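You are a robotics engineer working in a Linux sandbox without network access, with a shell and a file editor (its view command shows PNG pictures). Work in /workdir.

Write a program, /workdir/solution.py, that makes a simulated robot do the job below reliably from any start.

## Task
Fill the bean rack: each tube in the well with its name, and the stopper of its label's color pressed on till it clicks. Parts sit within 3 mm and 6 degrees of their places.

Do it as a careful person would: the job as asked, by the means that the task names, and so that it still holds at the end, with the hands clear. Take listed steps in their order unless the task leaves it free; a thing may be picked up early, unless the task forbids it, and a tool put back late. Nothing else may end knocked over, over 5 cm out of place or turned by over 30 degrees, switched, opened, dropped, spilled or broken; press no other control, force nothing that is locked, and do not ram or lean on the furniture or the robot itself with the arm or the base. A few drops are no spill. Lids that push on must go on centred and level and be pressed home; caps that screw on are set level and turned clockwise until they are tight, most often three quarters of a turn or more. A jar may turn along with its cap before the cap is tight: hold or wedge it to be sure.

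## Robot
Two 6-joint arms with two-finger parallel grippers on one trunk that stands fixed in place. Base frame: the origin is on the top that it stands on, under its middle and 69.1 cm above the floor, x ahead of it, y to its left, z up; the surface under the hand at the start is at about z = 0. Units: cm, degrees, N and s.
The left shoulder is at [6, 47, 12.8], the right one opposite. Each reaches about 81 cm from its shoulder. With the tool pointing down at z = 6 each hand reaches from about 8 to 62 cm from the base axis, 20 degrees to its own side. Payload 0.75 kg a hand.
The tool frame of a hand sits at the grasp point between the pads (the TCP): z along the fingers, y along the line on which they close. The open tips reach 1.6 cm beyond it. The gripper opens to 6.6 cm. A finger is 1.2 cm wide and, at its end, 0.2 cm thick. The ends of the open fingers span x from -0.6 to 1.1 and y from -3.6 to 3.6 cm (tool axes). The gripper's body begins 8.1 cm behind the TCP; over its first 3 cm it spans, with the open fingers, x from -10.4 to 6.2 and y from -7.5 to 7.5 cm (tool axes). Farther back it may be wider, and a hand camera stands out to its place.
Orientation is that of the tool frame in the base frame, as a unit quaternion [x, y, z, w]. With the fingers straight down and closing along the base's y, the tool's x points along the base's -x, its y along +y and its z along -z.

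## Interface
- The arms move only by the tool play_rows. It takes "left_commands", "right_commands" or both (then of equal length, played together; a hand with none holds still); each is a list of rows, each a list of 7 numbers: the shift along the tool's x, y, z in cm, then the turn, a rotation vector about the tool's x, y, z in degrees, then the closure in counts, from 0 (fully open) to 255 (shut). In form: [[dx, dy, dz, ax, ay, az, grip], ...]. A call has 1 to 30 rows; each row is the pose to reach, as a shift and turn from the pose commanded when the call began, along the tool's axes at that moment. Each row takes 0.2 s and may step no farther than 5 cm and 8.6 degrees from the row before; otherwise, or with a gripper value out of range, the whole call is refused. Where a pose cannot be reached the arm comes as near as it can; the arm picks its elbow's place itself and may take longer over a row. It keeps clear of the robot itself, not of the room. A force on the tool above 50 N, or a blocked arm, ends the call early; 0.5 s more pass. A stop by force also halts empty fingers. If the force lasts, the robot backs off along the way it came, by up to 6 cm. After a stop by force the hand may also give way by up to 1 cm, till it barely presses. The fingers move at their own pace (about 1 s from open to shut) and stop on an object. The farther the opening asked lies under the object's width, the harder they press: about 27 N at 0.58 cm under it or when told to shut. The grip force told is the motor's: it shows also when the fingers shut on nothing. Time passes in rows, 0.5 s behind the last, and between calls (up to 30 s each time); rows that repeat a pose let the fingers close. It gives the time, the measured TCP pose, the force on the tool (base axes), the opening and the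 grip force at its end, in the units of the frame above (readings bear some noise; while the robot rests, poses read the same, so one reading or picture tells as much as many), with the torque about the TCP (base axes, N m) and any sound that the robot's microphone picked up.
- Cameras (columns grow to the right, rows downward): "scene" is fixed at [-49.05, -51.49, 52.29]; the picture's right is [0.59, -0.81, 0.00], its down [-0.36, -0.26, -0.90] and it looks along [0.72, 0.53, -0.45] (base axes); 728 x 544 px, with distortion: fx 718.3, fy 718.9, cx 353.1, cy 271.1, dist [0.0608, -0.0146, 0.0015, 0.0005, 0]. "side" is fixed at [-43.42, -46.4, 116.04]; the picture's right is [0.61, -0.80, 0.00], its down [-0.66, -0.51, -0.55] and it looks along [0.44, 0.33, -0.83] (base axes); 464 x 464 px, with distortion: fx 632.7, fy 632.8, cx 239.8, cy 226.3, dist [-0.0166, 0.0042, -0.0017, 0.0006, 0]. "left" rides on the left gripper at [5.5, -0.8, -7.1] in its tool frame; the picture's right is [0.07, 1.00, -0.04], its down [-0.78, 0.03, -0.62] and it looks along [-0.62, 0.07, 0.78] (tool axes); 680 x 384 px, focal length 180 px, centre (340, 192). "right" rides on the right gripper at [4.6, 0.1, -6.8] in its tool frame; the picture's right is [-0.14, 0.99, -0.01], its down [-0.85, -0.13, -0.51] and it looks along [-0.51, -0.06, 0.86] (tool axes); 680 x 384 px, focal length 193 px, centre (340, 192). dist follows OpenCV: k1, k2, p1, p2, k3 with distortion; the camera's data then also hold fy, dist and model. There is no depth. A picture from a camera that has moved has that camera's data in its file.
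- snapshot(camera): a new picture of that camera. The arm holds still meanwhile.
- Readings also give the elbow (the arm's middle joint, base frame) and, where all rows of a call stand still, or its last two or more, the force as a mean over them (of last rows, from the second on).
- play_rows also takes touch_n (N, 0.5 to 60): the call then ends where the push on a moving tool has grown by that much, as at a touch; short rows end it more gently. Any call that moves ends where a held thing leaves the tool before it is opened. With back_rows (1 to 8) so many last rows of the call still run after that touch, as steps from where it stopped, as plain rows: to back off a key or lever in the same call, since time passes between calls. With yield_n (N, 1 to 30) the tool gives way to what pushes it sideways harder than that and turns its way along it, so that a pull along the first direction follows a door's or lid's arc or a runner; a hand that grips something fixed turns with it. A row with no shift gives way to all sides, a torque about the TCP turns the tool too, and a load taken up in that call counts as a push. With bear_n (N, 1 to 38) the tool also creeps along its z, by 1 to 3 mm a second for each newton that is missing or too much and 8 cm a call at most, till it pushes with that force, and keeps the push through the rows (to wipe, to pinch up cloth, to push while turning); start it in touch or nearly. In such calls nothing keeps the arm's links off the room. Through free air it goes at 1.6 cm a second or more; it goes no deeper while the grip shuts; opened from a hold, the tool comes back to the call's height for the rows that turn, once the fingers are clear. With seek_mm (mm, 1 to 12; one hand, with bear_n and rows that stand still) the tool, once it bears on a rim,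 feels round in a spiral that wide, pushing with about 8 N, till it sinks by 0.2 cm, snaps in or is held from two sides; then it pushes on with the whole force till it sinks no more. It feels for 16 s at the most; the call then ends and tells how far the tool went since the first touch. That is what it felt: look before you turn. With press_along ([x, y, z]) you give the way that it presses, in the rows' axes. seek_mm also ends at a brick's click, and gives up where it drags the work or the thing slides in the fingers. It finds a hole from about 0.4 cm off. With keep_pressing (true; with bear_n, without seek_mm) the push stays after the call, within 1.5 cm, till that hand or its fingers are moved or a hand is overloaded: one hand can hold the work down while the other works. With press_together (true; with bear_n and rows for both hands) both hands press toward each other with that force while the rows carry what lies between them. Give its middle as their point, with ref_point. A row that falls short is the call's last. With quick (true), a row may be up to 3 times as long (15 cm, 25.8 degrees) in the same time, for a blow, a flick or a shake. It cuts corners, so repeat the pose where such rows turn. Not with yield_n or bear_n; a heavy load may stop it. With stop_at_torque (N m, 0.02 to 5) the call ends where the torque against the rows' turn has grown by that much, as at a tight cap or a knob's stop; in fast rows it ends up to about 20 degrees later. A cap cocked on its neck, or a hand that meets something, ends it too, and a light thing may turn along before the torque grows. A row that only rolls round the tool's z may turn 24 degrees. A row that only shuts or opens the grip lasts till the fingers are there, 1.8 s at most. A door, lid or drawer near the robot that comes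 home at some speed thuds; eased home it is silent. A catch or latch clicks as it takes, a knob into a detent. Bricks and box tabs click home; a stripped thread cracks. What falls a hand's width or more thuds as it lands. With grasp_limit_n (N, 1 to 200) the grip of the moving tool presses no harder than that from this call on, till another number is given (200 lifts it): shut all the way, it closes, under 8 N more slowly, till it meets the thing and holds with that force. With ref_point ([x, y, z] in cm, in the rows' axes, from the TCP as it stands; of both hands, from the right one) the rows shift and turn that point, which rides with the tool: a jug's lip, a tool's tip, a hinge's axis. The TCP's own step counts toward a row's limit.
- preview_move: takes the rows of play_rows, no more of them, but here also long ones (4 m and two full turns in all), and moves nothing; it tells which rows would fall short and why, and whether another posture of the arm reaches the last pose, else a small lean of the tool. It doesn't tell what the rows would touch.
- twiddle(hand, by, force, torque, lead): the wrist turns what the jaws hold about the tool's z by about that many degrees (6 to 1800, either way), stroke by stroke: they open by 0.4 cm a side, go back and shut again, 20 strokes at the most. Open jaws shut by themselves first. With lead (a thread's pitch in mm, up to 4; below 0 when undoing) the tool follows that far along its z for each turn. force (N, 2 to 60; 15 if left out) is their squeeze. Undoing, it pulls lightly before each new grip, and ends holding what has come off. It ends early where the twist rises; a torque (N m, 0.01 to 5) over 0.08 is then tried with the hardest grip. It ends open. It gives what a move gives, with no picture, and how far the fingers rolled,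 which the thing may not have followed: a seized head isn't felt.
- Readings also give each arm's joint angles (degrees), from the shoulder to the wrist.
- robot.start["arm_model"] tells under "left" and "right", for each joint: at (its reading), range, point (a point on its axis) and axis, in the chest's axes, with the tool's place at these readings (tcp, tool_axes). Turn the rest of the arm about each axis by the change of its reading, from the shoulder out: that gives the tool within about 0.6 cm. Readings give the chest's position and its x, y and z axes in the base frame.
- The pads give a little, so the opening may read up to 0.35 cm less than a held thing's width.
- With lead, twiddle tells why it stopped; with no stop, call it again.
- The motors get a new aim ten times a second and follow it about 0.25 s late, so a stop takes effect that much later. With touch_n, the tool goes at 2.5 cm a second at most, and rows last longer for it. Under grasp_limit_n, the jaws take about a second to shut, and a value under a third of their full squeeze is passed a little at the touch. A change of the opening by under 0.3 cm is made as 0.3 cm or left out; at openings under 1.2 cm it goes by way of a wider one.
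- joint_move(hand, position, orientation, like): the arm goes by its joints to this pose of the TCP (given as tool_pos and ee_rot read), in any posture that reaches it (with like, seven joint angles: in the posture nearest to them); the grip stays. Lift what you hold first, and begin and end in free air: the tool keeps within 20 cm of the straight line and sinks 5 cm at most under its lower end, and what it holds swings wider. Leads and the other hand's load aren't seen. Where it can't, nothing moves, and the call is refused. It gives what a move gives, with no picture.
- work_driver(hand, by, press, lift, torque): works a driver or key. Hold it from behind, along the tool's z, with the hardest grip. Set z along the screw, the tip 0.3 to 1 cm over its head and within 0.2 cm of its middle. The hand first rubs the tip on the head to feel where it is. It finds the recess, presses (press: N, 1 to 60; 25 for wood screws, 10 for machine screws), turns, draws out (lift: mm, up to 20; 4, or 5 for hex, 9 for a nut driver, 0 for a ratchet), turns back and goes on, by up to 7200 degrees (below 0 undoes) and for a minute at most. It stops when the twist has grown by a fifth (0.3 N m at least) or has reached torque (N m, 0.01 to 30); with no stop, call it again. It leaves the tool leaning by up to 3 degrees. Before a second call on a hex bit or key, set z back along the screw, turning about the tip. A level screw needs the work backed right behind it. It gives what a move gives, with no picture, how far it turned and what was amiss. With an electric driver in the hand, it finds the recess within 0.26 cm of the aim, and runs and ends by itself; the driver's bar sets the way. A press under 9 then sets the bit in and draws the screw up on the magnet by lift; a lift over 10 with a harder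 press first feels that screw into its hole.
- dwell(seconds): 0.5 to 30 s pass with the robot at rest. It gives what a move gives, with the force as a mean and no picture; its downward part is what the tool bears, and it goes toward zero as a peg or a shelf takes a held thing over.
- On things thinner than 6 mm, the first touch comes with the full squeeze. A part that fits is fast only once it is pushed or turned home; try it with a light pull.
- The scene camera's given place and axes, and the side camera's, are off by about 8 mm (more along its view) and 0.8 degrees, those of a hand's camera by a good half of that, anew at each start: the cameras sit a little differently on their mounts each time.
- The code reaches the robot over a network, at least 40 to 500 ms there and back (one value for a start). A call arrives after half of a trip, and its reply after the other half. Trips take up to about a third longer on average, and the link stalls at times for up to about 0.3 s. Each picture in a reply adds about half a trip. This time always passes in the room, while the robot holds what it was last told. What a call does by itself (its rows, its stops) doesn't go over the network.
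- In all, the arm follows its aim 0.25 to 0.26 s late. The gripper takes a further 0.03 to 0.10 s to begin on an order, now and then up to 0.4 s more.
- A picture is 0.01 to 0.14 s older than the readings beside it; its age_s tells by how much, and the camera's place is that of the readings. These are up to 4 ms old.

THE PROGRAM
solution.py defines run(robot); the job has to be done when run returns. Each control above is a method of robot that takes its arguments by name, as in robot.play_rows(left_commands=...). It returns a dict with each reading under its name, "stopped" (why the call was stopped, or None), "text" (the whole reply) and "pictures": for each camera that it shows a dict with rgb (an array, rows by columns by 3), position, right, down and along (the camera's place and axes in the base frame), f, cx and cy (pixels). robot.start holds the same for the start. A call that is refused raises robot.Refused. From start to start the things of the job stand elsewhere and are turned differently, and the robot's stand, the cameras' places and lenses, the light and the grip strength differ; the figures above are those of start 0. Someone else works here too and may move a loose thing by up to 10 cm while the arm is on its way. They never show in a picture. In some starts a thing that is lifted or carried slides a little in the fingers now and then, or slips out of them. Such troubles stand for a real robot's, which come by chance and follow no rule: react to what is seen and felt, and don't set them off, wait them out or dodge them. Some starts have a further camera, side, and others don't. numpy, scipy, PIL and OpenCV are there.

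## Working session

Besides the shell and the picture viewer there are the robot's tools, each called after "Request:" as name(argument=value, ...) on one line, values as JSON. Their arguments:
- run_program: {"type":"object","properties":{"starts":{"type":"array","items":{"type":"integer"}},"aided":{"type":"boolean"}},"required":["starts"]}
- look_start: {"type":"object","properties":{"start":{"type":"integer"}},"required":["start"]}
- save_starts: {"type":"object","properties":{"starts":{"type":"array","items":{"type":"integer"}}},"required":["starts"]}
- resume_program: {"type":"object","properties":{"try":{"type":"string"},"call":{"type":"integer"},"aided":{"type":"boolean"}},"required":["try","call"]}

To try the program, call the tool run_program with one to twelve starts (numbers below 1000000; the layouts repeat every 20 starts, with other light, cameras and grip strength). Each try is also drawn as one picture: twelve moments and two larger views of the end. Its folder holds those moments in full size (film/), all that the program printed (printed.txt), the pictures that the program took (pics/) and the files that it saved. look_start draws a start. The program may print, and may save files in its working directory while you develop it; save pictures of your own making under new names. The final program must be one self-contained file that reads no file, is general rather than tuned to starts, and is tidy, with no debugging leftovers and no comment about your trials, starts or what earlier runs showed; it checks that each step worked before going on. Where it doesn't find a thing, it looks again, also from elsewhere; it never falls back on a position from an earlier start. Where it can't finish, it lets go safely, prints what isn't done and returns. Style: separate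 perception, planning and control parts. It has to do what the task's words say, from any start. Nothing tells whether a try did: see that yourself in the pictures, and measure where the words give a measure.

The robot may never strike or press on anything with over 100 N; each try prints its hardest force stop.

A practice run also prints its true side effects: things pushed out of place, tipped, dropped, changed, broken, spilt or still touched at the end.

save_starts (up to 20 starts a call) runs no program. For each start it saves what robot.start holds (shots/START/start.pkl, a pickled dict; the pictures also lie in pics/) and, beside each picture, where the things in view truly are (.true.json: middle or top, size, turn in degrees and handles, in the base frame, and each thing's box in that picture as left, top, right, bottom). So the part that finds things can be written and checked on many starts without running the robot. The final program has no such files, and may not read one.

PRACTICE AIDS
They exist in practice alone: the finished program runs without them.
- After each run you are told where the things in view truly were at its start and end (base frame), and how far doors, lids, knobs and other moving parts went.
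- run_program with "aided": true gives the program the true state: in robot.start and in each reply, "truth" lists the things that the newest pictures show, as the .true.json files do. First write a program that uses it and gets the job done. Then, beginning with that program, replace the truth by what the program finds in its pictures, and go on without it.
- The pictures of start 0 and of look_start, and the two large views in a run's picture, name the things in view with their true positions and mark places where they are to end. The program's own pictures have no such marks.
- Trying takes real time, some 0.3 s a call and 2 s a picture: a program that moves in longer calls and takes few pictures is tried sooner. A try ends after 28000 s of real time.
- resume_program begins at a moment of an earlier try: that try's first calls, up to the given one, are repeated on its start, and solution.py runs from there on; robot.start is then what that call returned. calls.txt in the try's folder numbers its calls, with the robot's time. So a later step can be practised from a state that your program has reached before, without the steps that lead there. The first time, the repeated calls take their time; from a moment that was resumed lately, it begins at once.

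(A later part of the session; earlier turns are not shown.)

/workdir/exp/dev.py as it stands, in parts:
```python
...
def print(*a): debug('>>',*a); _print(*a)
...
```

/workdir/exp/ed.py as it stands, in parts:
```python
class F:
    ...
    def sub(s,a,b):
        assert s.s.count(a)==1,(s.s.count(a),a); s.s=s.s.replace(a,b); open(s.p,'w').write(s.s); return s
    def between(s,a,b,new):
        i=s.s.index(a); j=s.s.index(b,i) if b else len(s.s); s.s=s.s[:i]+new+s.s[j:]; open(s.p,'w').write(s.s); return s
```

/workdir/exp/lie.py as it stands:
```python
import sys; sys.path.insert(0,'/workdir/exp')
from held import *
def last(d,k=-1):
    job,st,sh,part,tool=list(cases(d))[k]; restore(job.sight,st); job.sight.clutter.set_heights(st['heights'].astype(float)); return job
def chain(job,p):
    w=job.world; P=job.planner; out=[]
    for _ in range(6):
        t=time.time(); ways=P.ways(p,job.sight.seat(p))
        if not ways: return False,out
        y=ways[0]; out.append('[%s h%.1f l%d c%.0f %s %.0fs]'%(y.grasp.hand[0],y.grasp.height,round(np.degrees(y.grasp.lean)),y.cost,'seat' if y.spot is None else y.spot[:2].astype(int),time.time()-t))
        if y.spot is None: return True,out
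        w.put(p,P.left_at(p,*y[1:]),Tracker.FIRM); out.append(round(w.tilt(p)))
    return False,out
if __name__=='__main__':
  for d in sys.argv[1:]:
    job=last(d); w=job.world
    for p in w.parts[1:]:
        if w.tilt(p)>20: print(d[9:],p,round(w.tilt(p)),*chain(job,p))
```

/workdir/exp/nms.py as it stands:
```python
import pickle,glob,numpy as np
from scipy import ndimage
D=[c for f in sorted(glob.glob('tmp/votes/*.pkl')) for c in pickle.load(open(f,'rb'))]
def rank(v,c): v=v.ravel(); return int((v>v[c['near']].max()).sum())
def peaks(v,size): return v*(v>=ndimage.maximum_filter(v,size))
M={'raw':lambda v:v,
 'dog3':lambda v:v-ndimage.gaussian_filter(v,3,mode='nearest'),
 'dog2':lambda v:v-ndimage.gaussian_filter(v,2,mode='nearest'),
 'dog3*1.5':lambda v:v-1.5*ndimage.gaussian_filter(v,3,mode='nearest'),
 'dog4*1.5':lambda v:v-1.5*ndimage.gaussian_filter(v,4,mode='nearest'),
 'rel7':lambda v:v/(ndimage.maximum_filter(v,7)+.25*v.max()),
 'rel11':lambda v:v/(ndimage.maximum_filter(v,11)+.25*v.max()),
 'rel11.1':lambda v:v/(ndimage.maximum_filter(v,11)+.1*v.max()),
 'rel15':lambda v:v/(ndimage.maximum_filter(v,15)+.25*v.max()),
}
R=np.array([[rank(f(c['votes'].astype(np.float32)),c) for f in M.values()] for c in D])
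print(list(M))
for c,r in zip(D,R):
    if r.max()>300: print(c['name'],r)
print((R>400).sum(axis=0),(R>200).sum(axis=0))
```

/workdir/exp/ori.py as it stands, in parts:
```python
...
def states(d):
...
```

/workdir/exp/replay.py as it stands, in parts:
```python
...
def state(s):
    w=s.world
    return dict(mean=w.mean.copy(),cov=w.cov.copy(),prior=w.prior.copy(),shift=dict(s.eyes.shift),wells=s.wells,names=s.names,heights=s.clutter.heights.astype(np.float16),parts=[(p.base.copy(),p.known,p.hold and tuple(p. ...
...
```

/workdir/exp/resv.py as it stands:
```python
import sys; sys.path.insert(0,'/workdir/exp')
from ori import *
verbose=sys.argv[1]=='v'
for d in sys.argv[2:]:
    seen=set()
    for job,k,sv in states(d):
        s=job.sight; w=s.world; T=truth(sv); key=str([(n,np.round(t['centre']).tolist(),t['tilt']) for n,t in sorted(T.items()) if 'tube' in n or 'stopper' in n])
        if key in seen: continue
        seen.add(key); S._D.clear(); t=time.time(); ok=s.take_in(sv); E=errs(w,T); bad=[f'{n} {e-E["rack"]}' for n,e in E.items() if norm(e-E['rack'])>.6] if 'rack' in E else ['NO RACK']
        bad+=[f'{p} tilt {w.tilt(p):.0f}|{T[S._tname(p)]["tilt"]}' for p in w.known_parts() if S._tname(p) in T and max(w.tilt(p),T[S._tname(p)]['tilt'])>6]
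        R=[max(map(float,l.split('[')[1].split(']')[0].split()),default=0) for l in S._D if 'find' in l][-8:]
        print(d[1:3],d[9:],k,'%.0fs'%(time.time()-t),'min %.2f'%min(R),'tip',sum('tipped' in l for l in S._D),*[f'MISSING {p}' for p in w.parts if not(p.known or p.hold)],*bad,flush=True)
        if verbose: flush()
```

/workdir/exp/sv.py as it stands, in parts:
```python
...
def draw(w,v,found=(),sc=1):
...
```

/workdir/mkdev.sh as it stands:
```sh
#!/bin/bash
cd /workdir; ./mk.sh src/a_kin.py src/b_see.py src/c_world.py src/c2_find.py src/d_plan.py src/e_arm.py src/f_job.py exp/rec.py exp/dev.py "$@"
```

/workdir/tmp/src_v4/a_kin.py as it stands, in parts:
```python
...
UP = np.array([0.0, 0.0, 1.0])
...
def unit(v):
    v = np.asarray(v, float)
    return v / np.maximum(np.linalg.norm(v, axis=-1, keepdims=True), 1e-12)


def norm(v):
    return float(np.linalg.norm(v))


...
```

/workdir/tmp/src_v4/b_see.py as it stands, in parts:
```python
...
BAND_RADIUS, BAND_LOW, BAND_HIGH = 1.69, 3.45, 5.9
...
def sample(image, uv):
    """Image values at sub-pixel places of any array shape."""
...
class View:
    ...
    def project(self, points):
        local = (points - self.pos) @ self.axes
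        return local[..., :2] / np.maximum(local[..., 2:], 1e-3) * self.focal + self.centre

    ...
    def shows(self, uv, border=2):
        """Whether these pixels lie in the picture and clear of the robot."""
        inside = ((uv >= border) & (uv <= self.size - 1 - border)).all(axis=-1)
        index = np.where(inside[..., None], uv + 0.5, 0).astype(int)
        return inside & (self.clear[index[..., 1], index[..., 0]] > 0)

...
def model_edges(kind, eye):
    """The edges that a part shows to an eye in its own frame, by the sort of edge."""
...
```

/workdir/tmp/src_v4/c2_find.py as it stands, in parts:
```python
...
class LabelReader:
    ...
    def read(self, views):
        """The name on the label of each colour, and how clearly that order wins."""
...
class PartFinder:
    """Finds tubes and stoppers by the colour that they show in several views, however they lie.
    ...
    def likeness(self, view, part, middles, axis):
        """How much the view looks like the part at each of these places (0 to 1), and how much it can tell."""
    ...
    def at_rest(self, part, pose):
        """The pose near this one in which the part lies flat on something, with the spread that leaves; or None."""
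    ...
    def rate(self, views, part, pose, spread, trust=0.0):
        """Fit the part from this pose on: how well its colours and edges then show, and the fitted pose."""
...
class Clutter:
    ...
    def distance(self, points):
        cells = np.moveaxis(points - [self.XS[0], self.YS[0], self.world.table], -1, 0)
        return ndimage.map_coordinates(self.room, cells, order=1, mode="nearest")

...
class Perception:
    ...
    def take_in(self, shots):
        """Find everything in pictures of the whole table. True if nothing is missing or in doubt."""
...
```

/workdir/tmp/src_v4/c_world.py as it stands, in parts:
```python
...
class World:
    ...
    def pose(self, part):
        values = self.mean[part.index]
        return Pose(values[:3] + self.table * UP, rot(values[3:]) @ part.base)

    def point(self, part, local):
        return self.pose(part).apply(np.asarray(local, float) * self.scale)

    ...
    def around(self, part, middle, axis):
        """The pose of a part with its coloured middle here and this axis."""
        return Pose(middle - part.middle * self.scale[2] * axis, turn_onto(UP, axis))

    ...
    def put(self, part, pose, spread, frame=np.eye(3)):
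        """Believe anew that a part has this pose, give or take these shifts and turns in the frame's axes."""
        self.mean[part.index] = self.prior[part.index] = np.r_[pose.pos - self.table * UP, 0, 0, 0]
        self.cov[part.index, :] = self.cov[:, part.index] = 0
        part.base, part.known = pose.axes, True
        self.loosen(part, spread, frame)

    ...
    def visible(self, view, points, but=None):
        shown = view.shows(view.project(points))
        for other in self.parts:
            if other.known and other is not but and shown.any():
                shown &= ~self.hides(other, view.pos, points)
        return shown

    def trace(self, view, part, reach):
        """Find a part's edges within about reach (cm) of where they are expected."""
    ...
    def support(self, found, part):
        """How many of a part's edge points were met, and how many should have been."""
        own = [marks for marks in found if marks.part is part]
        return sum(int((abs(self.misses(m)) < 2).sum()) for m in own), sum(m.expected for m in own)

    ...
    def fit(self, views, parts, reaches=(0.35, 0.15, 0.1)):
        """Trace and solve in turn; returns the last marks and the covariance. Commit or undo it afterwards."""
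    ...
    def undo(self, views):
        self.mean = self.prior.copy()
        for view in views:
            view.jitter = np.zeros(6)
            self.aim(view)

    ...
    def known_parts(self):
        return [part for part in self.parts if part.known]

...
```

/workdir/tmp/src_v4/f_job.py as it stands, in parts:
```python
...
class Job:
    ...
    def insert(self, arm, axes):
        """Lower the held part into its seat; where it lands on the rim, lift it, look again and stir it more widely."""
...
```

```bash
cd /workdir && export OPENBLAS_NUM_THREADS=1; python - <<'E'
s=open('exp/nms.py').read()
a=s.index("M={"); b=s.index("R=np")
s=s[:a]+"""M={'raw':lambda v:v}
for sg in (2,2.5,3,4):
    for k in (1.5,2,2.5): M[f'{sg}*{k}']=lambda v,sg=sg,k=k:v-k*ndimage.gaussian_filter(v,sg,mode='nearest')
for sg in (7,9,11):
    for k in (1.5,2): M[f'u{sg}*{k}']=lambda v,sg=sg,k=k:v-k*ndimage.uniform_filter(v,(sg,sg,1),mode='nearest')
"""+s[b:].replace(">300",">250")
open('exp/nms.py','w').write("import numpy; numpy.set_printoptions(linewidth=200)\n"+s)
E
timeout 500 python exp/nms.py | cut -c1-200 | tail -40
```

```text
012_start34 0 red stopper 0 [     0      2     47 215740      0      1     11      0      0      1      0      0      0      1     17      0      1      0      0]
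012_start34 0 green stopper 0 [     0      1      1 214773      0      0      0      0      0      0      0      0      0      0      0      0      0      0      0]
012_start34 1 red tube 90 [    32     87 200209 215280     66     94 195766     47     71     99     39     42     55     43    301     11     32      8      7]
012_start34 2 green stopper 180 [     0      1      2 214366      0      0      2      0      0      0      0      0      0      0      0      0      0      0      0]
012_start35 0 blue stopper 0 [     0      0      0 211156      0      0      0      0      0      0      0      0      0      0      0      0      0      0      0]
012_start35 0 yellow stopper 0 [     0      3     53 213473      0      2     21      0      0      2      0      0      0      5    211      0      0      0      0]
012_start35 0 red stopper 0 [     0      0      0 214232      0      0      0      0      0      0      0      0      0      0      0      0      0      0      0]
012_start35 0 green stopper 0 [     2      5      6 214638      4      4      5      4      4      4      3      4      4      4      6      2      3      2      2]
012_start35 1 yellow tube 90 [     9     78 198926 214792     37     79 166933     23     38     65     13     14     21     42   1479     16     32     12     14]
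012_start36 0 blue tube 0 [    40     40     58 175173     38     36     38     35     34     31     34     30     29     26     38     18     15     19     15]
012_start36 0 yellow tube 0 [    28     62    148 207284     41     51     58     34     34     36     28     29     29     45   1809     22     28     10     13]
012_start36 0 red tube 0 [     0     14     38 194657      2     10     19      1      1      4      1      1      1      7     42      1      1      1      1]
012_start36 0 blue stopper 0 [     0      3     15 215329      0      3      3      0      0      1      0      0      0      2      2      0      0      0      0]
012_start36 0 yellow stopper 0 [     0     12 172890 213649      4      9    646      2      3      8      0      1      1      8   1426      2      3      0      0]
012_start36 0 red stopper 0 [     0      4     83 207343      2      2     35      2      2      2      0      1      2      4     42      2      2      1      1]
012_start36 0 green stopper 0 [     0      4    247 215904      2      2     31      1      2      2      0      1      1      2    331      1      2      0      0]
012_start36 2 green stopper 180 [     1     17    576 216031     10     12     25      6      7     10      2      2      3      7     16      3      3      2      2]
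012_start36 3 green stopper 90 [     0     12    125 215821      7     12     18      4      7      9      2      2      4     13     51      5      9      2      2]
012_start37 0 yellow tube 0 [   486     93    134 206134     65     75     81     55     54     54     49     48     45     78    917     59     58     44     38]
012_start37 0 red tube 0 [ 38  36  46 463  30  32  31  27  25  23  28  26  24  38  71  14  24  19   9]
012_start37 0 green tube 0 [    50     55     60 118763     41     41     39     40     38     36     37     37     35     41     51     29     24     30     25]
012_start37 0 blue stopper 0 [     0      0     11 215606      0      0      1      0      0      0      0      0      0      0      1      0      0      0      0]
012_start37 0 yellow stopper 0 [     0      6    610 213690      2      5     82      1      1      2      0      0      0      3    192      0      2      0      0]
012_start37 0 red stopper 0 [     0      1     90 215831      0      0     18      0      0      0      0      0      0      0     49      0      0      0      0]
012_start37 0 green stopper 0 [     0      0      6 215659      0      0      1      0      0      0      0      0      0      1      2      0      0      0      0]
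012_start37 2 yellow stopper 180 [     3     17 204604 214456     10     15    395      6      9     12      4      6      6     12   1004      4      6      4      4]
013_start22 0 yellow tube 0 [   262    103 162480 209228     74    108 141226     62     76    113     55     68     80    144 192751     56    112     39     53]
013_start22 0 blue stopper 0 [     2      9    336 215940      7      7     30      5      6      7      3      3      5      8     42      2      2      2      2]
013_start22 0 yellow stopper 0 [     3     50 208811 214093     14     40 202109      7     12     26      5      6      4     29 206762      3     11      2      3]
013_start22 0 red stopper 0 [    30      0      0 190044      0      0      0      0      0      0      0      0      0      0      0      0      0      0      0]
013_start22 0 green stopper 0 [     0      2     20 215758      0      0      1      0      0      0      0      0      0      0     14      0      0      0      0]
013_start22 3 red tube 90 [   724    143 186207 203920    107    155 179451     86    111    147    106     80     86     84    363     66     81     59     63]
013_start22 4 yellow stopper 180 [     1     14 208401 214379     10     13 190690      7     10     10      3      4      4     13 204184      6      5      3      4]
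013_start22 5 yellow stopper 90 [   101     24 203896 212904     19     21 139705      8     15     20      4      5      6     25 181116      7      9      4      5]
016_start107 0 red tube 90 [  2599    205    317 197899    245    169    227    297    184    165    452    246    177    185    227    239    143    311    194]
016_start107 0 blue stopper 0 [     5     17    652 215238      9     14     71      7      8     10      5      5      6     10    135      5      7      5      5]
016_start107 0 yellow stopper 0 [     0      2    451 213838      0      0     39      0      0      0      0      0      0      0     65      0      0      0      0]
016_start107 0 red stopper 0 [    45      1     49 210897      0      1     11      0      0      0      0      0      0      0      0      0      0      0      0]
016_start107 0 green stopper 0 [     6     21 212327 216108     13     14    431      9     11     13      6      6      8     13    238      6      6      6      5]
[ 6  0 29 96  0  0 16  0  0  0  1  0  0  0 19  0  0  0  0] [ 10   1  35 103   1   0  19   1   0   0   1   1   0   0  29   1   0   1   0]
```

```bash
cd /workdir && export OPENBLAS_NUM_THREADS=1; cat exp/ed.py; python - <<'E'
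import sys; sys.path.insert(0,'exp')
from ed import F
f=F('c2_find')
f.between('''    @staticmethod
    def coloured_places''','''        for axis in axes:
            evidence = self.evidence(views, part, middles, axis)''','''    def coloured_places(self, views, part, heights):
        """The places at these heights near which most views show the part's colour, as a spot on its own."""
        world, (cell, count) = self.world, (0.5, 1200) if len(heights) == 1 else (0.8, 500)
        grid = np.stack(np.meshgrid(np.arange(-10, 72, cell), np.arange(-56, 56, cell), world.table + heights), -1)
        middles, votes = grid.reshape(-1, 3), 0.0
        for view in views:
            tint = np.minimum(view.tint(part.colour, view.rgb[::2, ::2]) / part.vivid, 1).astype(np.float32)
            near = cv2.GaussianBlur(tint, (0, 0), 2) - 0.7 * cv2.blur(tint, (31, 31))
            uv = view.project(middles + (part.kind == "tube") * unit((view.pos - middles) * [1, 1, 0]))
            votes += np.clip(sample(near, uv / 2), 0, part.vivid / 2) * view.shows(uv)
        free = np.all([world.distance(other, middles) > 0.5 for other in world.known_parts()], axis=0)
        votes, span = (votes * free).reshape(grid.shape[:3]), round(8.6 / cell)
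        prominence = (votes - 1.8 * ndimage.uniform_filter(votes, (span, span, 1))).ravel()
        return middles[free][np.argsort(-prominence[free])[:count]]

    def guesses(self, views, part, heights, axes, count):
        """The likeliest poses with the coloured middle at one of these heights and one of these axes."""
        world, middles, best = self.world, self.coloured_places(views, part, heights), []
''')
E
sed -n '/def coloured_places/,/def at_rest/p' src/c2_find.py
```

```text
class F:
    def __init__(s,p): s.p='/workdir/src/'+p+'.py'; s.s=open(s.p).read()
    def sub(s,a,b):
        assert s.s.count(a)==1,(s.s.count(a),a); s.s=s.s.replace(a,b); open(s.p,'w').write(s.s); return s
    def between(s,a,b,new):
        i=s.s.index(a); j=s.s.index(b,i) if b else len(s.s); s.s=s.s[:i]+new+s.s[j:]; open(s.p,'w').write(s.s); return s
    def coloured_places(self, views, part, heights):
        """The places at these heights near which most views show the part's colour, as a spot on its own."""
        world, (cell, count) = self.world, (0.5, 1200) if len(heights) == 1 else (0.8, 500)
        grid = np.stack(np.meshgrid(np.arange(-10, 72, cell), np.arange(-56, 56, cell), world.table + heights), -1)
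        middles, votes = grid.reshape(-1, 3), 0.0
        for view in views:
            tint = np.minimum(view.tint(part.colour, view.rgb[::2, ::2]) / part.vivid, 1).astype(np.float32)
            near = cv2.GaussianBlur(tint, (0, 0), 2) - 0.7 * cv2.blur(tint, (31, 31))
            uv = view.project(middles + (part.kind == "tube") * unit((view.pos - middles) * [1, 1, 0]))
            votes += np.clip(sample(near, uv / 2), 0, part.vivid / 2) * view.shows(uv)
        free = np.all([world.distance(other, middles) > 0.5 for other in world.known_parts()], axis=0)
        votes, span = (votes * free).reshape(grid.shape[:3]), round(8.6 / cell)
        prominence = (votes - 1.8 * ndimage.uniform_filter(votes, (span, span, 1))).ravel()
        return middles[free][np.argsort(-prominence[free])[:count]]

    def guesses(self, views, part, heights, axes, count):
        """The likeliest poses with the coloured middle at one of these heights and one of these axes."""
        world, middles, best = self.world, self.coloured_places(views, part, heights), []
        for axis in axes:
            evidence = self.evidence(views, part, middles, axis)
            best.append((evidence.max(), world.around(part, middles[evidence.argmax()], axis)))
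        return [pose for evidence, pose in sorted(best, key=lambda guess: -guess[0])[:count] if evidence > 0.12]

    def at_rest(self, part, pose):
```

```bash
cd /workdir && export OPENBLAS_NUM_THREADS=1; python - <<'E'
import sys; sys.path.insert(0,'exp')
from ed import F
f=F('c2_find')
f.sub('''"""The places at these heights near which most views show the part's colour, as a spot on its own."""''','''"""The places at these heights where the views show most of a part's colour, or more than round about."""''')
f.sub("(0.5, 1200) if len(heights) == 1 else (0.8, 500)","(0.5, 1200) if len(heights) == 1 else (0.8, 400)")
f.sub('''        prominence = (votes - 1.8 * ndimage.uniform_filter(votes, (span, span, 1))).ravel()
        return middles[free][np.argsort(-prominence[free])[:count]]
''','''        measures = votes, votes - 1.8 * ndimage.uniform_filter(votes, (span, span, 1))
        return middles[free][np.unique([np.argsort(-measure.ravel()[free])[:count] for measure in measures])]
''')
E
./mkdev.sh; timeout 500 python exp/resv.py v 016_start107 | cut -c1-220
```

```text
2314 solution.py
16 107 0 19s min 0.64 tip 1 red tube tilt 90|90
   cards ['PERU', 'DECAF', 'KENYA', 'JAVA'] 0.59 [0.8  0.81 0.85 0.84]
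   find blue stopper [0.81 0.65] (array([18.8,  4.8, -0.5]), array([-0.,  0.,  1.]))
   find yellow stopper [0.67 0.53] (array([34. , 12.1, -0.6]), array([-0., -0.,  1.]))
   find red stopper [0.8  0.65] (array([44. , -5.3, -0.5]), array([0., 0., 1.]))
   find green stopper [0.8  0.62] (array([ 20.2, -18.9,  -0.6]), array([0., 0., 1.]))
   find blue tube [0.69 0.51] (array([ 32.1, -18.2,   0. ]), array([0., 0., 1.]))
   find yellow tube [0.65] (array([41.1,  5.4, -0.6]), array([-0., -0.,  1.]))
   find red tube [0.04 0.01 0.02 0.   0.01 0.   0.   0.   0.   0.34 0.18 0.35 0.17 0.33 0.18 0.35 0.18] (array([ 47.9, -21.3,   1.3]), array([ 0.47, -0.88,  0.  ]))
   find green tube [0.63] (array([33.8, 24.2, -0.6]), array([-0., -0.,  1.]))
   calibrated left 1402 1640 [-0.71  1.05  1.03]
   calibrated right 1294 1499 [-0.71  1.05  1.03]
   find blue tube [0.89] (array([ 32. , -18.1,  -0.1]), array([0., 0., 1.]))
   find yellow tube [0.84] (array([41.1,  5.4, -0.7]), array([-0., -0.,  1.]))
   find red tube [0.64] (array([ 47.7, -21.1,   1.1]), array([ 0.48, -0.88, -0.  ]))
   find green tube [0.84] (array([33.8, 24.2, -0.7]), array([-0., -0.,  1.]))
   find blue stopper [1.02] (array([18.9,  4.9, -0.7]), array([-0., -0.,  1.]))
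   find yellow stopper [0.86] (array([34.1, 12. , -0.7]), array([-0., -0.,  1.]))
   tipped? yellow stopper 0.75 0 (0.75, 0)
   find red stopper [0.97] (array([44. , -5.2, -0.8]), array([ 0., -0.,  1.]))
   find green stopper [1.02] (array([ 20.2, -18.7,  -0.7]), array([ 0., -0.,  1.]))
   labels ['JAVA', 'DECAF', 'KENYA', 'PERU'] 0.24
16 107 1 20s min 0.38 tip 3 red tube tilt 90|90
   find blue tube [0.83] (array([ 32.1, -18.2,  -0.2]), array([0., 0., 1.]))
   find yellow tube [0.82] (array([32.7, -5.6, -0.2]), array([0., 0., 1.]))
   find red tube [0.05 0.   0.   0.   0.   0.02 0.   0.   0.37 0.24 0.38 0.24 0.37 0.24] (array([ 47.9, -21.1,   1.1]), array([ 0.46, -0.89, -0.  ]))
   find green tube [0.78] (array([33.2,  0.8, -0.2]), array([-0., -0.,  1.]))
   find blue stopper [0.94] (array([ 32.1, -18.1,   8. ]), array([-0.,  0.,  1.]))
   tipped? blue stopper 0.82 0 (0.81, 0)
   find yellow stopper [0.9] (array([32.8, -5.6,  8. ]), array([-0.,  0.,  1.]))
   tipped? yellow stopper 0.78 0 (0.78, 0)
   find red stopper [0.94] (array([44.1, -5.2, -0.8]), array([ 0., -0.,  1.]))
   find green stopper [0.93] (array([33.1,  0.8,  8. ]), array([0., 0., 1.]))
   tipped? green stopper 0.81 0 (0.81, 0)
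   labels ['JAVA', 'DECAF', 'KENYA', 'PERU'] 0.24
```

```bash
cd /workdir && export OPENBLAS_NUM_THREADS=1; cat > exp/t107.py <<'E'
import sys; sys.path.insert(0,'/workdir/exp')
from ori import *
from lie import chain
from replay import state
for job,k,sv in states('016_start107'):
    if k!=1: continue
    s=job.sight; w=s.world; s.take_in(sv); p=w.tubes['red']; views=[s.eyes.view(*x) for x in sv]
    pickle.dump(state(s),open('tmp/s107.pkl','wb'))
    ims=[]; F=PartFinder(w)
    for v in views:
        found=w.trace(v,p,0.1); uv=v.project(w.point(p,p.height/2*UP)); 
        lk=F.likeness(v,p,w.point(p,[p.middle*UP]),w.pose(p).axes[:,2]); print(v.name,uv.round(),w.support(found,p),np.round(lk,2).ravel())
        if v.shows(uv[None])[0]:
            im=np.pad(draw(w,v,found,4),((160,160),(160,160),(0,0))); x,y=(uv*4).astype(int); ims.append(im[y:y+320,x:x+320])
    while len(ims)%4: ims.append(0*ims[0])
    H=s.clutter.heights; hm=cv2.applyColorMap((np.clip(H,0,26)*9.5).astype(np.uint8),cv2.COLORMAP_JET)[::-1,::-1,::-1]; hm=cv2.resize(hm,None,fx=5,fy=5,interpolation=cv2.INTER_NEAREST)
    for q in w.known_parts():
        for z in np.linspace(0,q.height,5):
            x,y,_=w.point(q,z*UP); cv2.circle(hm,(int((64.5-y)*5),int((85.5-x)*5)),9,(255,255,255),1)
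    g=np.vstack([np.hstack(ims[i:i+4]) for i in range(0,len(ims),4)]+[np.pad(hm,((0,0),(0,1280-hm.shape[1]),(0,0)))]); cv2.imwrite('tmp/g.png',g[...,::-1])
    print(chain(job,p))
E
timeout 300 python exp/t107.py
```

```text
left [262. 263.] (0, 14) [0.16 0.06]
left [454. 194.] (0, 0) [0. 0.]
left [301. 217.] (0, 28) [0.24 0.24]
left [18. 75.] (13, 17) [0.78 0.37]
left [131. 235.] (0, 0) [0. 0.]
right [193.  13.] (15, 18) [0.68 0.53]
right [269. 182.] (0, 0) [0. 0.]
right [282. 237.] (0, 0) [0. 0.]
right [228. -41.] (0, 0) [0. 0.]
right [344.  54.] (25, 56) [0.32 1.  ]
right [381. 112.] (22, 28) [0.74 1.  ]
right [406. 217.] (23, 28) [0.68 1.  ]
left [301. 210.] (0, 28) [0.04 0.1 ]
(True, ['[r h2.5 l105 c20 [16 -2] 1s]', 90, '[r h6.7 l62 c10 [16 -2] 0s]', 0, '[r h6.7 l0 c0 seat 0s]'])
```

View /workdir/tmp/g.png

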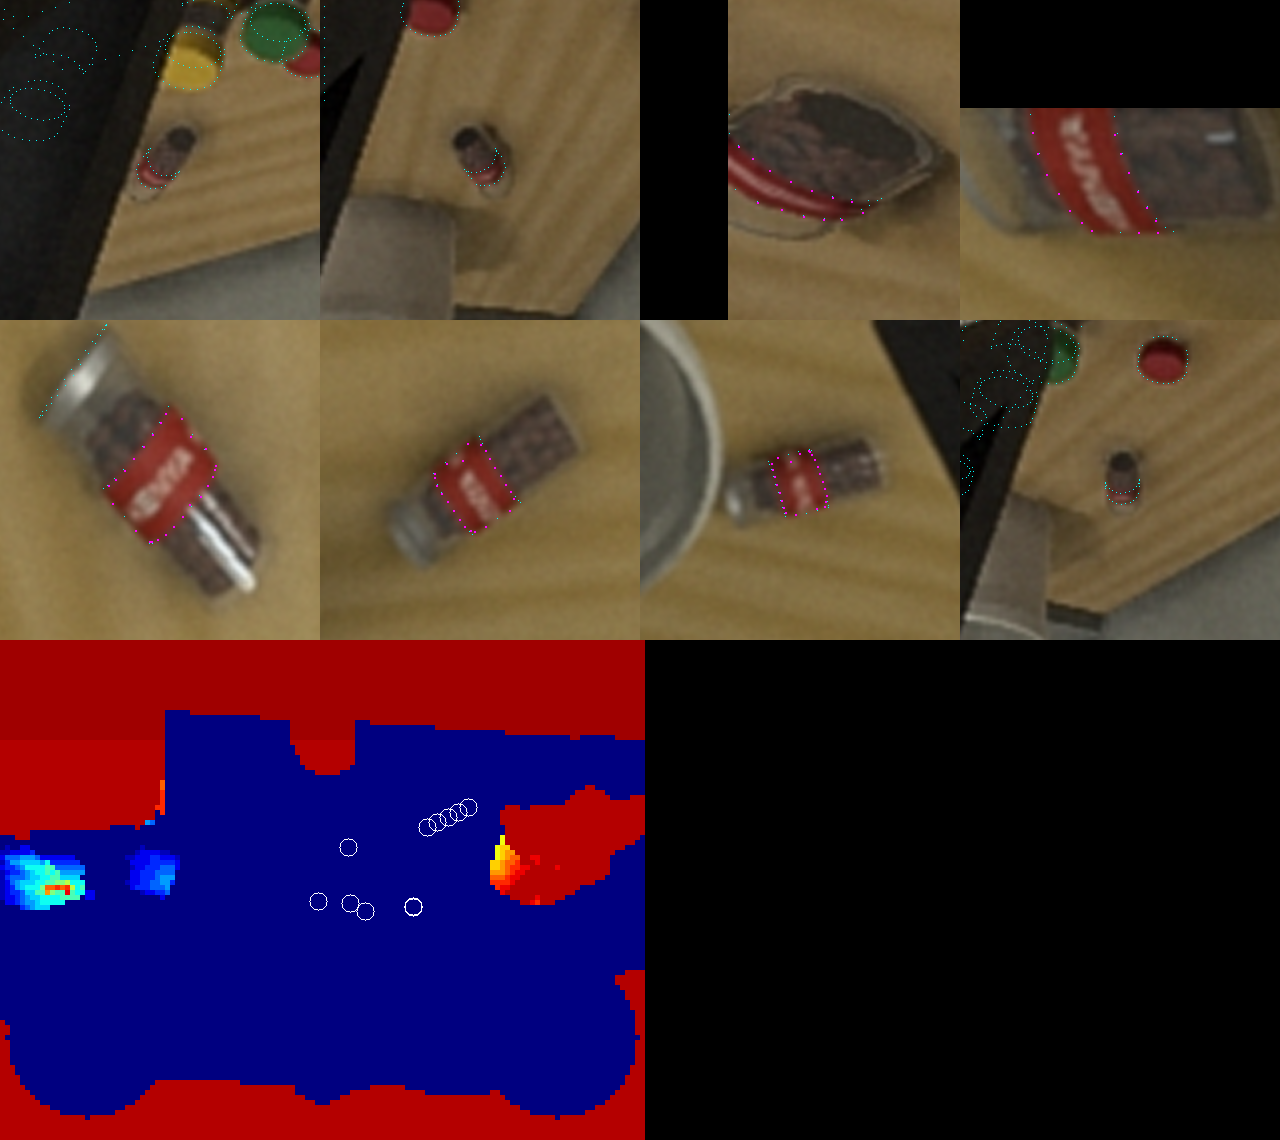

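```bash
cd /workdir && grep -n "def trace" -A62 src/c_world.py; grep -n "def support" -A12 src/c_world.py; grep -n "def model_edges" -A48 src/b_see.py
```

```text
183:    def trace(self, view, part, reach):
184-        """Find a part's edges within about reach (cm) of where they are expected."""
185-        pos, axes = self.pose(part)
186-        found = []
187-        for sort, (local, directions) in model_edges(part.kind, (view.pos - pos) @ axes / self.scale).items():
188-            points = self.point(part, local)
189-            shown = self.visible(view, points, but=part)
190-            if shown.sum() < 4:
191-                continue
192-            local, directions, points = local[shown], directions[shown], points[shown]
193-            uv = view.project(points)
194-            normals = unit(view.project(points + 0.01 * directions @ axes.T) - uv)[:, ::-1] * [-1, 1]
195-            radial = unit(local * [1, 1, 0]) @ axes.T * RIM_WIDTH
196-            width = abs(((view.project(points + radial) - uv) * normals).sum(axis=1))
197-            zoom = view.focal[0] / np.median((points - view.pos) @ view.axes[:, 2])
198-            pixels = round(min(2 + reach * zoom, 25))
199-            offsets = np.arange(-pixels, pixels + 0.1, 0.5)
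200-            scores = edge_scores(view, sort, part.colour, uv, normals, offsets, width)
201-            offset, strength = peak(scores * (1 - 0.3 * (offsets / pixels) ** 2), offsets)
202-            uv = uv + offset[:, None] * normals
203-            good = (strength > 0.08) & view.shows(uv)
204-            sigma = math.hypot(self.EDGE_SIGMA[sort], 0.025 * zoom)
205-            if good.sum() < max(4, 0.3 * len(good)):
206-                good[:] = False
207-            found.append(Marks(view, part, sort, local[good], uv[good], normals[good], sigma, len(good)))
208-        return found
209-
210-    def misses(self, marks):
211-        """How far, in sigmas, marks lie from the edges as now estimated."""
212-        offsets = marks.view.project(self.point(marks.part, marks.points)) - marks.uv
213-        return (offsets * marks.normals).sum(1) / marks.sigma
214-
215-    def support(self, found, part):
216-        """How many of a part's edge points were met, and how many should have been."""
217-        own = [marks for marks in found if marks.part is part]
218-        return sum(int((abs(self.misses(m)) < 2).sum()) for m in own), sum(m.expected for m in own)
219-
220-    def solve(self, views, found, slack=1.0, rounds=3):
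221-        """Robust Gauss-Newton steps from the prior; returns the covariance that would result."""
222-        size = len(self.mean)
223-        places = {view: size + 6 * k + np.arange(6) for k, view in enumerate(views)}
224-        jitter = np.concatenate([self.errors[view.name][0].JITTER for view in views])
225-        prior = linalg.block_diag(np.linalg.inv(self.cov), np.diag(jitter ** -2.0))
226-        for _ in range(rounds):
227-            slopes = {view: self.aim(view) for view in views}
228-            hessian = prior.copy()
229-            gradient = prior @ np.concatenate([self.mean - self.prior] + [view.jitter for view in views])
230-            for marks in found:
231-                view, part = marks.view, marks.part
232-                if not len(marks.uv):
233-                    continue
234-                pos, axes = self.pose(part)
235-                points = self.point(part, marks.points)
236-                local, scaled = (points - view.pos) @ view.axes, marks.normals * view.focal / marks.sigma
237-                pull = np.c_[scaled, -(scaled * local[:, :2]).sum(axis=1) / local[:, 2]] / local[:, 2:] @ view.axes.T
238-                stretch = pull @ axes * marks.points
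239-                camera = -np.c_[pull, np.cross(points - view.pivot - view.error[:3], pull)]
240-                rows = np.c_[pull[:, 2], stretch[:, :2].sum(axis=1), stretch[:, 2], pull, np.cross(points - pos, pull),
241-                             camera @ slopes[view], camera]
242-                index = np.r_[self.shape, part.index, self.errors[view.name][1], places[view]]
243-                miss = self.misses(marks)
244-                weight = min(1.0, 10 / len(miss)) / (1 + (miss / slack) ** 2)
245-                hessian[np.ix_(index, index)] += rows.T * weight @ rows
215:    def support(self, found, part):
216-        """How many of a part's edge points were met, and how many should have been."""
217-        own = [marks for marks in found if marks.part is part]
218-        return sum(int((abs(self.misses(m)) < 2).sum()) for m in own), sum(m.expected for m in own)
219-
220-    def solve(self, views, found, slack=1.0, rounds=3):
221-        """Robust Gauss-Newton steps from the prior; returns the covariance that would result."""
222-        size = len(self.mean)
223-        places = {view: size + 6 * k + np.arange(6) for k, view in enumerate(views)}
224-        jitter = np.concatenate([self.errors[view.name][0].JITTER for view in views])
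225-        prior = linalg.block_diag(np.linalg.inv(self.cov), np.diag(jitter ** -2.0))
226-        for _ in range(rounds):
227-            slopes = {view: self.aim(view) for view in views}
273:def model_edges(kind, eye):
274-    """The edges that a part shows to an eye in its own frame, by the sort of edge."""
275-    if kind == "rack":
276-        groups = rack_edges(eye)
277-    elif kind == "stopper":
278-        groups = {"paint": stopper_edges(eye)}
279-    else:
280-        grazing = math.hypot(*eye[:2]) - BAND_RADIUS < 0.15 * abs(eye[2] - BAND_LOW)
281-        groups = {"paint": [] if grazing else drum_edges(eye, BAND_RADIUS, BAND_LOW, BAND_HIGH, False),
282-                  "rim": [arc(RIM_RADIUS, TUBE_HEIGHT, 0, 2 * math.pi, 28)] if eye[2] > TUBE_HEIGHT else []}
283-    return {sort: [np.vstack(column) for column in zip(*edges)] for sort, edges in groups.items() if edges}
284-
285-
286-def edge_scores(view, sort, colour, uv, normals, offsets, width):
287-    """How much the picture looks like this sort of edge, at offsets along each outward normal."""
288-    def at(shift):
289-        return sample(view.rgb, uv[:, None] + (offsets + np.reshape(shift, (-1, 1)))[..., None] * normals[:, None])
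290-
291-    if sort == "rim":
292-        gap = np.maximum(width, 1.6)
293-        inner, outer, *middle = (np.log(at(shift) + 20.0) @ [-0.6, 0, 1]
294-                                 for shift in (-gap, gap, -0.3 * width, 0.0, 0.3 * width))
295-        return 2.2 * (np.mean(middle, axis=0) - np.maximum(inner, outer))
296-    step = (at(0.6) - at(-0.6)) / view.table.max()
297-    inner, outer = at(-1.6), at(1.6)
298-    if sort == "paint":
299-        within, beyond = view.tint(colour, inner), view.tint(colour, at(2.2))
300-        gate = np.clip(3 * (within - 1.8 * beyond - 0.15), 0, 1)
301-        hue_step = np.clip(view.tint(colour, at(-1.0)) - view.tint(colour, at(1.0)), 0, 0.7)
302-        return (1.5 * np.linalg.norm(step, axis=-1) + 0.15 * hue_step) * gate
303-    contrast = np.log((outer.mean(axis=-1) + 8) / (inner.mean(axis=-1) + 8))
304-    sign = -1.0 if sort == "card" else 1.0
305-    return np.maximum(sign * step.mean(axis=-1), 0) * np.clip(6 * (sign * contrast - 0.2), 0, 1) * 1.5
306-
307-
308-def fit_mount(views, opening):
309-    """Where a hand's camera truly sits: the shift that lays the finger edges on their image.
310-
311-    The views are given in tool axes. Fingers stay dark in all of them while the room changes.
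312-    """
313-    view = views[0]
314-    image = np.mean([v.rgb.max(axis=2) for v in views], axis=0)
315-    points, directions = [], []
316-    for side in (-1, 1):
317-        for start, direction, stretch in FINGER_EDGES:
318-            steps = np.linspace(*stretch, 8)[:, None]
319-            points.append((np.add(start, [0, opening / 2, 0]) + steps * direction) * [1, side, 1])
320-            directions.append(np.tile(np.multiply(direction, [side, 1, side]), (8, 1)))
321-    points, directions = np.vstack(points), np.vstack(directions)
```

```bash
cd /workdir && export OPENBLAS_NUM_THREADS=1; cat > exp/px.py <<'E'
import sys; sys.path.insert(0,'/workdir/exp')
from ori import *
R=[]
for d in sys.argv[1:]:
  for job,k,sv in states(d):
    if k>1: break
    s=job.sight; w=s.world; s.take_in(sv); views=[s.eyes.view(*x) for x in sv]
    for p in w.tubes.values():
      if not p.known or p.hold: continue
      for v in views:
        way=w.point(p,p.middle*UP)-v.pos; px=(BAND_HIGH-BAND_LOW)*norm(np.cross(unit(way),w.pose(p).axes[:,2]))*v.focal[0]/(way@v.axes[:,2])
        f=[m for m in w.trace(v,p,.1) if m.sort=='paint']
        if f: R.append((px,*w.support(f,p)))
R=np.array(R); B=[0,2,3,3.5,4,4.5,5,6,7,9,12,20,99]
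for a,b in zip(B,B[1:]):
    m=(R[:,0]>=a)&(R[:,0]<b); print(a,b,m.sum(),R[m,2].sum(),round(R[m,1].sum()/max(R[m,2].sum(),1),2))
E
timeout 500 python exp/px.py 012_start22 012_start23 012_start27 012_start31 > tmp/v0.txt & timeout 500 python exp/px.py 012_start30 012_start34 012_start35 012_start37 > tmp/v1.txt; wait; paste tmp/v0.txt tmp/v1.txt
```

```text
0 2 0 0.0 0.0	0 2 0 0.0 0.0
2 3 2 56.0 0.0	2 3 0 0.0 0.0
3 3.5 0 0.0 0.0	3 3.5 4 112.0 0.0
3.5 4 1 28.0 0.57	3.5 4 1 28.0 0.43
4 4.5 2 56.0 0.25	4 4.5 2 56.0 0.14
4.5 5 10 256.0 0.4	4.5 5 8 224.0 0.48
5 6 24 625.0 0.63	5 6 36 968.0 0.57
6 7 61 1613.0 0.69	6 7 77 1929.0 0.65
7 9 74 1884.0 0.75	7 9 106 2581.0 0.7
9 12 71 1786.0 0.81	9 12 58 1426.0 0.82
12 20 46 1133.0 0.87	12 20 55 1394.0 0.89
20 99 1 28.0 0.96	20 99 1 28.0 0.86
```

```bash
cd /workdir && export OPENBLAS_NUM_THREADS=1; python - <<'E'
import sys; sys.path.insert(0,'exp')
from ed import F
f=F('c_world')
f.sub('''        found = []
        for sort, (local, directions) in model_edges(part.kind, (view.pos - pos) @ axes / self.scale).items():
            points = self.point(part, local)
            shown = self.visible(view, points, but=part)
            if shown.sum() < 4:
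                continue
            local, directions, points = local[shown], directions[shown], points[shown]
''','''        eye, found = (view.pos - pos) @ axes / self.scale, []
        for sort, (local, directions) in model_edges(part.kind, eye).items():
            points = self.point(part, local)
            shown = self.visible(view, points, but=part)
            if shown.sum() < 4:
                continue
            local, directions, points = local[shown], directions[shown], points[shown]
            zoom = view.focal[0] / np.median((points - view.pos) @ view.axes[:, 2])
            if (part.kind, sort) == ("tube", "paint") and zoom * (BAND_HIGH - BAND_LOW) * norm(unit(eye)[:2]) < 4.5:
                continue
''')
f.sub('''            zoom = view.focal[0] / np.median((points - view.pos) @ view.axes[:, 2])
            pixels =''','''            pixels =''')
E
./mkdev.sh; (timeout 570 python exp/resv.py q 016_start107 013_start22 012_start22 012_start23 012_start24 012_start26 012_start27 > tmp/v0.txt 2>&1 & timeout 570 python exp/resv.py q 012_start18 012_start30 012_start31 012_start34 012_start35 012_start36 012_start37 > tmp/v1.txt 2>&1; wait); cat tmp/v0.txt tmp/v1.txt | cut -c1-200
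```

```text
2316 solution.py
16 107 0 18s min 0.66 tip 1 red tube tilt 90|90
16 107 1 18s min 0.43 tip 3 red tube tilt 90|90
13 22 0 25s min 0.60 tip 3
13 22 2 14s min 0.57 tip 4
13 22 3 28s min 0.45 tip 3 red tube tilt 86|90
13 22 4 19s min 0.60 tip 3 red tube tilt 90|90 yellow stopper tilt 180|180
13 22 5 19s min 0.61 tip 3 red tube tilt 90|90 yellow stopper tilt 90|90
13 22 6 19s min 0.60 tip 3 red tube tilt 90|90
13 22 7 20s min 0.59 tip 3 red tube tilt 90|90
12 22 0 29s min 0.62 tip 3
12 22 2 25s min 0.57 tip 3 red tube tilt 90|90
12 22 4 18s min 0.68 tip 3 red tube tilt 90|90
12 22 6 19s min 0.68 tip 3 red tube tilt 90|90
12 22 7 20s min 0.63 tip 3 red tube tilt 90|90
12 23 0 20s min 0.80 tip 1
12 23 1 18s min 0.59 tip 1 yellow tube tilt 90|90
12 23 3 11s min 0.63 tip 1 yellow tube tilt 90|90 blue stopper tilt 0|180
12 23 4 5s min 0.72 tip 0 yellow tube tilt 90|90
12 24 0 14s min 0.77 tip 0
12 24 1 5s min 0.71 tip 0
12 24 2 10s min 0.66 tip 1 green stopper tilt 53|53
12 24 3 5s min 0.68 tip 1
12 24 4 10s min 0.65 tip 1 green stopper tilt 34|37
12 24 5 10s min 0.68 tip 1 green stopper tilt 24|27
12 24 6 4s min 0.65 tip 0
12 26 0 19s min 0.76 tip 1
12 26 1 5s min 0.77 tip 0 red stopper tilt 180|180
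12 26 2 4s min 0.78 tip 0
12 27 0 14s min 0.72 tip 0
12 27 1 11s min 0.59 tip 0 green tube tilt 90|90
12 27 2 5s min 0.71 tip 0 NO RACK
12 27 3 4s min 0.72 tip 0
12 18 0 12s min 0.76 tip 0
12 18 1 4s min 0.70 tip 0
12 18 2 5s min 0.70 tip 0 NO RACK
12 18 3 4s min 0.66 tip 0
12 30 0 16s min 0.64 tip 1
12 30 1 15s min 0.64 tip 1 yellow tube tilt 90|90
12 30 2 10s min 0.70 tip 1 yellow tube tilt 90|90
12 30 3 5s min 0.67 tip 0 yellow tube tilt 90|90
12 31 0 13s min 0.78 tip 0
12 31 1 12s min 0.71 tip 0 yellow tube tilt 90|90
12 31 2 5s min 0.73 tip 0 yellow tube tilt 90|90
12 31 3 5s min 0.70 tip 0 yellow tube tilt 90|90
12 34 0 14s min 0.61 tip 0
12 34 1 12s min 0.53 tip 0 red tube tilt 87|90
12 34 2 10s min 0.67 tip 1 red tube tilt 90|90 green stopper tilt 180|180
12 34 3 9s min 0.66 tip 1 red tube tilt 90|90 green stopper tilt 180|180
12 35 0 13s min 0.65 tip 0
12 35 1 11s min 0.69 tip 0 yellow tube tilt 90|90
12 35 2 5s min 0.68 tip 0
12 35 3 14s min 0.57 tip 1
12 35 4 9s min 0.71 tip 1
12 35 5 5s min 0.63 tip 0
12 36 0 13s min 0.80 tip 0
12 36 1 5s min 0.69 tip 0
12 36 2 5s min 0.79 tip 0 green stopper tilt 180|180
12 36 3 9s min 0.79 tip 1 green stopper tilt 90|90
12 36 4 4s min 0.78 tip 0
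12 37 0 18s min 0.58 tip 0
12 37 1 11s min 0.41 tip 0
12 37 2 5s min 0.62 tip 0 yellow stopper tilt 180|180
12 37 3 4s min 0.57 tip 0
```

```bash
cd /workdir && export OPENBLAS_NUM_THREADS=1; (timeout 570 python exp/resv.py v 012_start23 | grep -E "^12|blue stopper" > tmp/v0.txt 2>&1 & timeout 570 python exp/resv.py v 012_start27 | grep -E "^12|cards|blue tube" > tmp/v1.txt 2>&1; wait); cat tmp/v0.txt tmp/v1.txt | cut -c1-200; grep -n "blue stopper" runs/012_start23/debug.txt | cut -c1-200; cat runs/012_start23/printed.txt
```

```text
12 23 0 19s min 0.80 tip 1
   find blue stopper [0.78 0.61] (array([50.5, 16.9, -0.1]), array([0., 0., 1.]))
   find blue stopper [0.95] (array([50.4, 17. , -0.2]), array([0., 0., 1.]))
12 23 1 17s min 0.59 tip 1 yellow tube tilt 90|90
   find blue stopper [0.95] (array([50.3, 17. , -0.2]), array([0., 0., 1.]))
12 23 3 10s min 0.63 tip 1 yellow tube tilt 90|90 blue stopper tilt 0|180
   find blue stopper [0.63 0.63] (array([47.5, 16.6,  2.2]), array([-0., -0., -1.]))
   tipped? blue stopper 0.68 180 (0.68, 180)
12 23 4 4s min 0.72 tip 0 yellow tube tilt 90|90
   find blue stopper [1.02] (array([25.1,  4.3,  8.1]), array([-0.,  0.,  1.]))
12 27 0 14s min 0.72 tip 0
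   cards ['PERU', 'DECAF', 'KENYA', 'JAVA'] 0.59 [0.82 0.8  0.85 0.86]
   find blue tube [0.61] (array([ 15.9, -30.3,  -0.7]), array([-0., -0.,  1.]))
   find blue tube [0.81] (array([ 15.9, -30.4,  -0.9]), array([-0.,  0.,  1.]))
12 27 1 11s min 0.59 tip 0 green tube tilt 90|90
   find blue tube [0.74] (array([ 32.1, -18.2,  -0.3]), array([0., 0., 1.]))
12 27 2 5s min 0.71 tip 0 NO RACK
   find blue tube [0.79] (array([ 32.1, -18.2,  -0.3]), array([0., 0., 1.]))
12 27 3 4s min 0.72 tip 0
   find blue tube [0.8] (array([ 32.1, -18.2,  -0.3]), array([0., 0., 1.]))
6:   left? blue stopper [0.] [1.] True
8:   left? blue stopper [0.] [1.] True
10:   left? blue stopper [0.] [1.] True
13:   left? blue stopper [0.] [1.] True
83:blue stopper left cost 0.3 lean 0 None t 372.0
89:DROP blue stopper [26.06 12.47 15.44]
91:>> Setback: the blue stopper slipped out of the fingers.
93:   find blue stopper [0.63 0.63] (array([47.5, 16.6,  2.2]), array([-0., -0., -1.]))
96:   odd blue stopper err [0.11, -0.05, 0.03] tilt 180 ([47.1, 16.6, 1.0], 180)
115:blue stopper left cost 8.2 lean 52 [12.   20.   -0.12] t 495.2
124:blue stopper left cost 7.8 lean -40 [18.   16.   -0.12] t 529.4
133:blue stopper left cost 1.1 lean -15 None t 565.6
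Setback: the yellow tube slipped out of the fingers.
Setback: the blue stopper slipped out of the fingers.
Setback: nothing that is left to do can be seen and reached.
Setback: nothing that is left to do can be seen and reached.
Setback: nothing that is left to do can be seen and reached.
Setback: nothing that is left to do can be seen and reached.
Setback: nothing that is left to do can be seen and reached.
Setback: nothing that is left to do can be seen and reached.
Not done: yellow tube, yellow stopper
```

```bash
cd /workdir && export OPENBLAS_NUM_THREADS=1; cat > exp/t23.py <<'E'
import sys; sys.path.insert(0,'/workdir/exp')
from ori import *
for job,k,sv in states('012_start23'):
    if k!=3: continue
    s=job.sight; w=s.world; s.take_in(sv); p=w.stoppers['blue']; views=[s.eyes.view(*x) for x in sv]
    F=PartFinder(w); mid=w.point(p,p.middle*UP); rows=[]
    for ax in (UP,-UP):
        r=F.at_rest(p,w.around(p,mid,ax)); v,po=F.rate(views,p,*r); print(v,po.pos); w.put(p,po,r[1]); w.fit(views,[p],(.5,.25,.1)); ims=[]
        for v in views:
            found=w.trace(v,p,0.1); uv=v.project(mid); 
            lk=F.likeness(v,p,w.point(p,[p.middle*UP]),w.pose(p).axes[:,2]); 
            if v.shows(uv[None])[0]:
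                print(v.name,uv.round(),w.support(found,p),np.round(lk,2).ravel())
                im=np.pad(draw(w,v,found,5),((100,100),(100,100),(0,0))); x,y=(uv*5).astype(int); ims.append(im[y:y+200,x:x+200])
        w.undo(views); rows.append(np.hstack(ims[:9]))
    cv2.imwrite('tmp/g.png',np.vstack(rows)[...,::-1])
E
timeout 300 python exp/t23.py
```

```text
0.631774024039251 [47.4  16.57 -0.22]
scene [471. 320.] (30, 36) [1. 1.]
right [404. 136.] (9, 26) [0.1 1. ]
right [377. 261.] (0, 32) [0.   0.98]
right [198. 171.] (18, 19) [1. 1.]
right [360. 209.] (32, 32) [1. 1.]
right [577. 100.] (19, 32) [0.67 1.  ]
left [411.  21.] (28, 28) [1. 1.]
left [380. 167.] (26, 26) [1. 1.]
left [369. 235.] (30, 30) [1. 1.]
left [442.  38.] (32, 32) [1. 1.]
left [306.  99.] (32, 32) [1. 1.]
left [247.  85.] (30, 30) [1. 1.]
0.6521746750964749 [47.51 16.58  2.19]
scene [471. 320.] (38, 38) [1. 1.]
right [404. 136.] (0, 30) [0.07 1.  ]
right [377. 261.] (0, 34) [0.   0.98]
right [198. 172.] (20, 22) [1. 1.]
right [360. 209.] (34, 34) [0.93 1.  ]
right [578. 100.] (20, 34) [0.67 1.  ]
left [412.  22.] (28, 28) [1. 1.]
left [380. 168.] (24, 24) [1. 1.]
left [369. 236.] (30, 30) [0.99 1.  ]
left [443.  38.] (30, 30) [1. 1.]
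left [306. 100.] (30, 30) [1. 1.]
left [246.  85.] (26, 26) [1. 1.]
```

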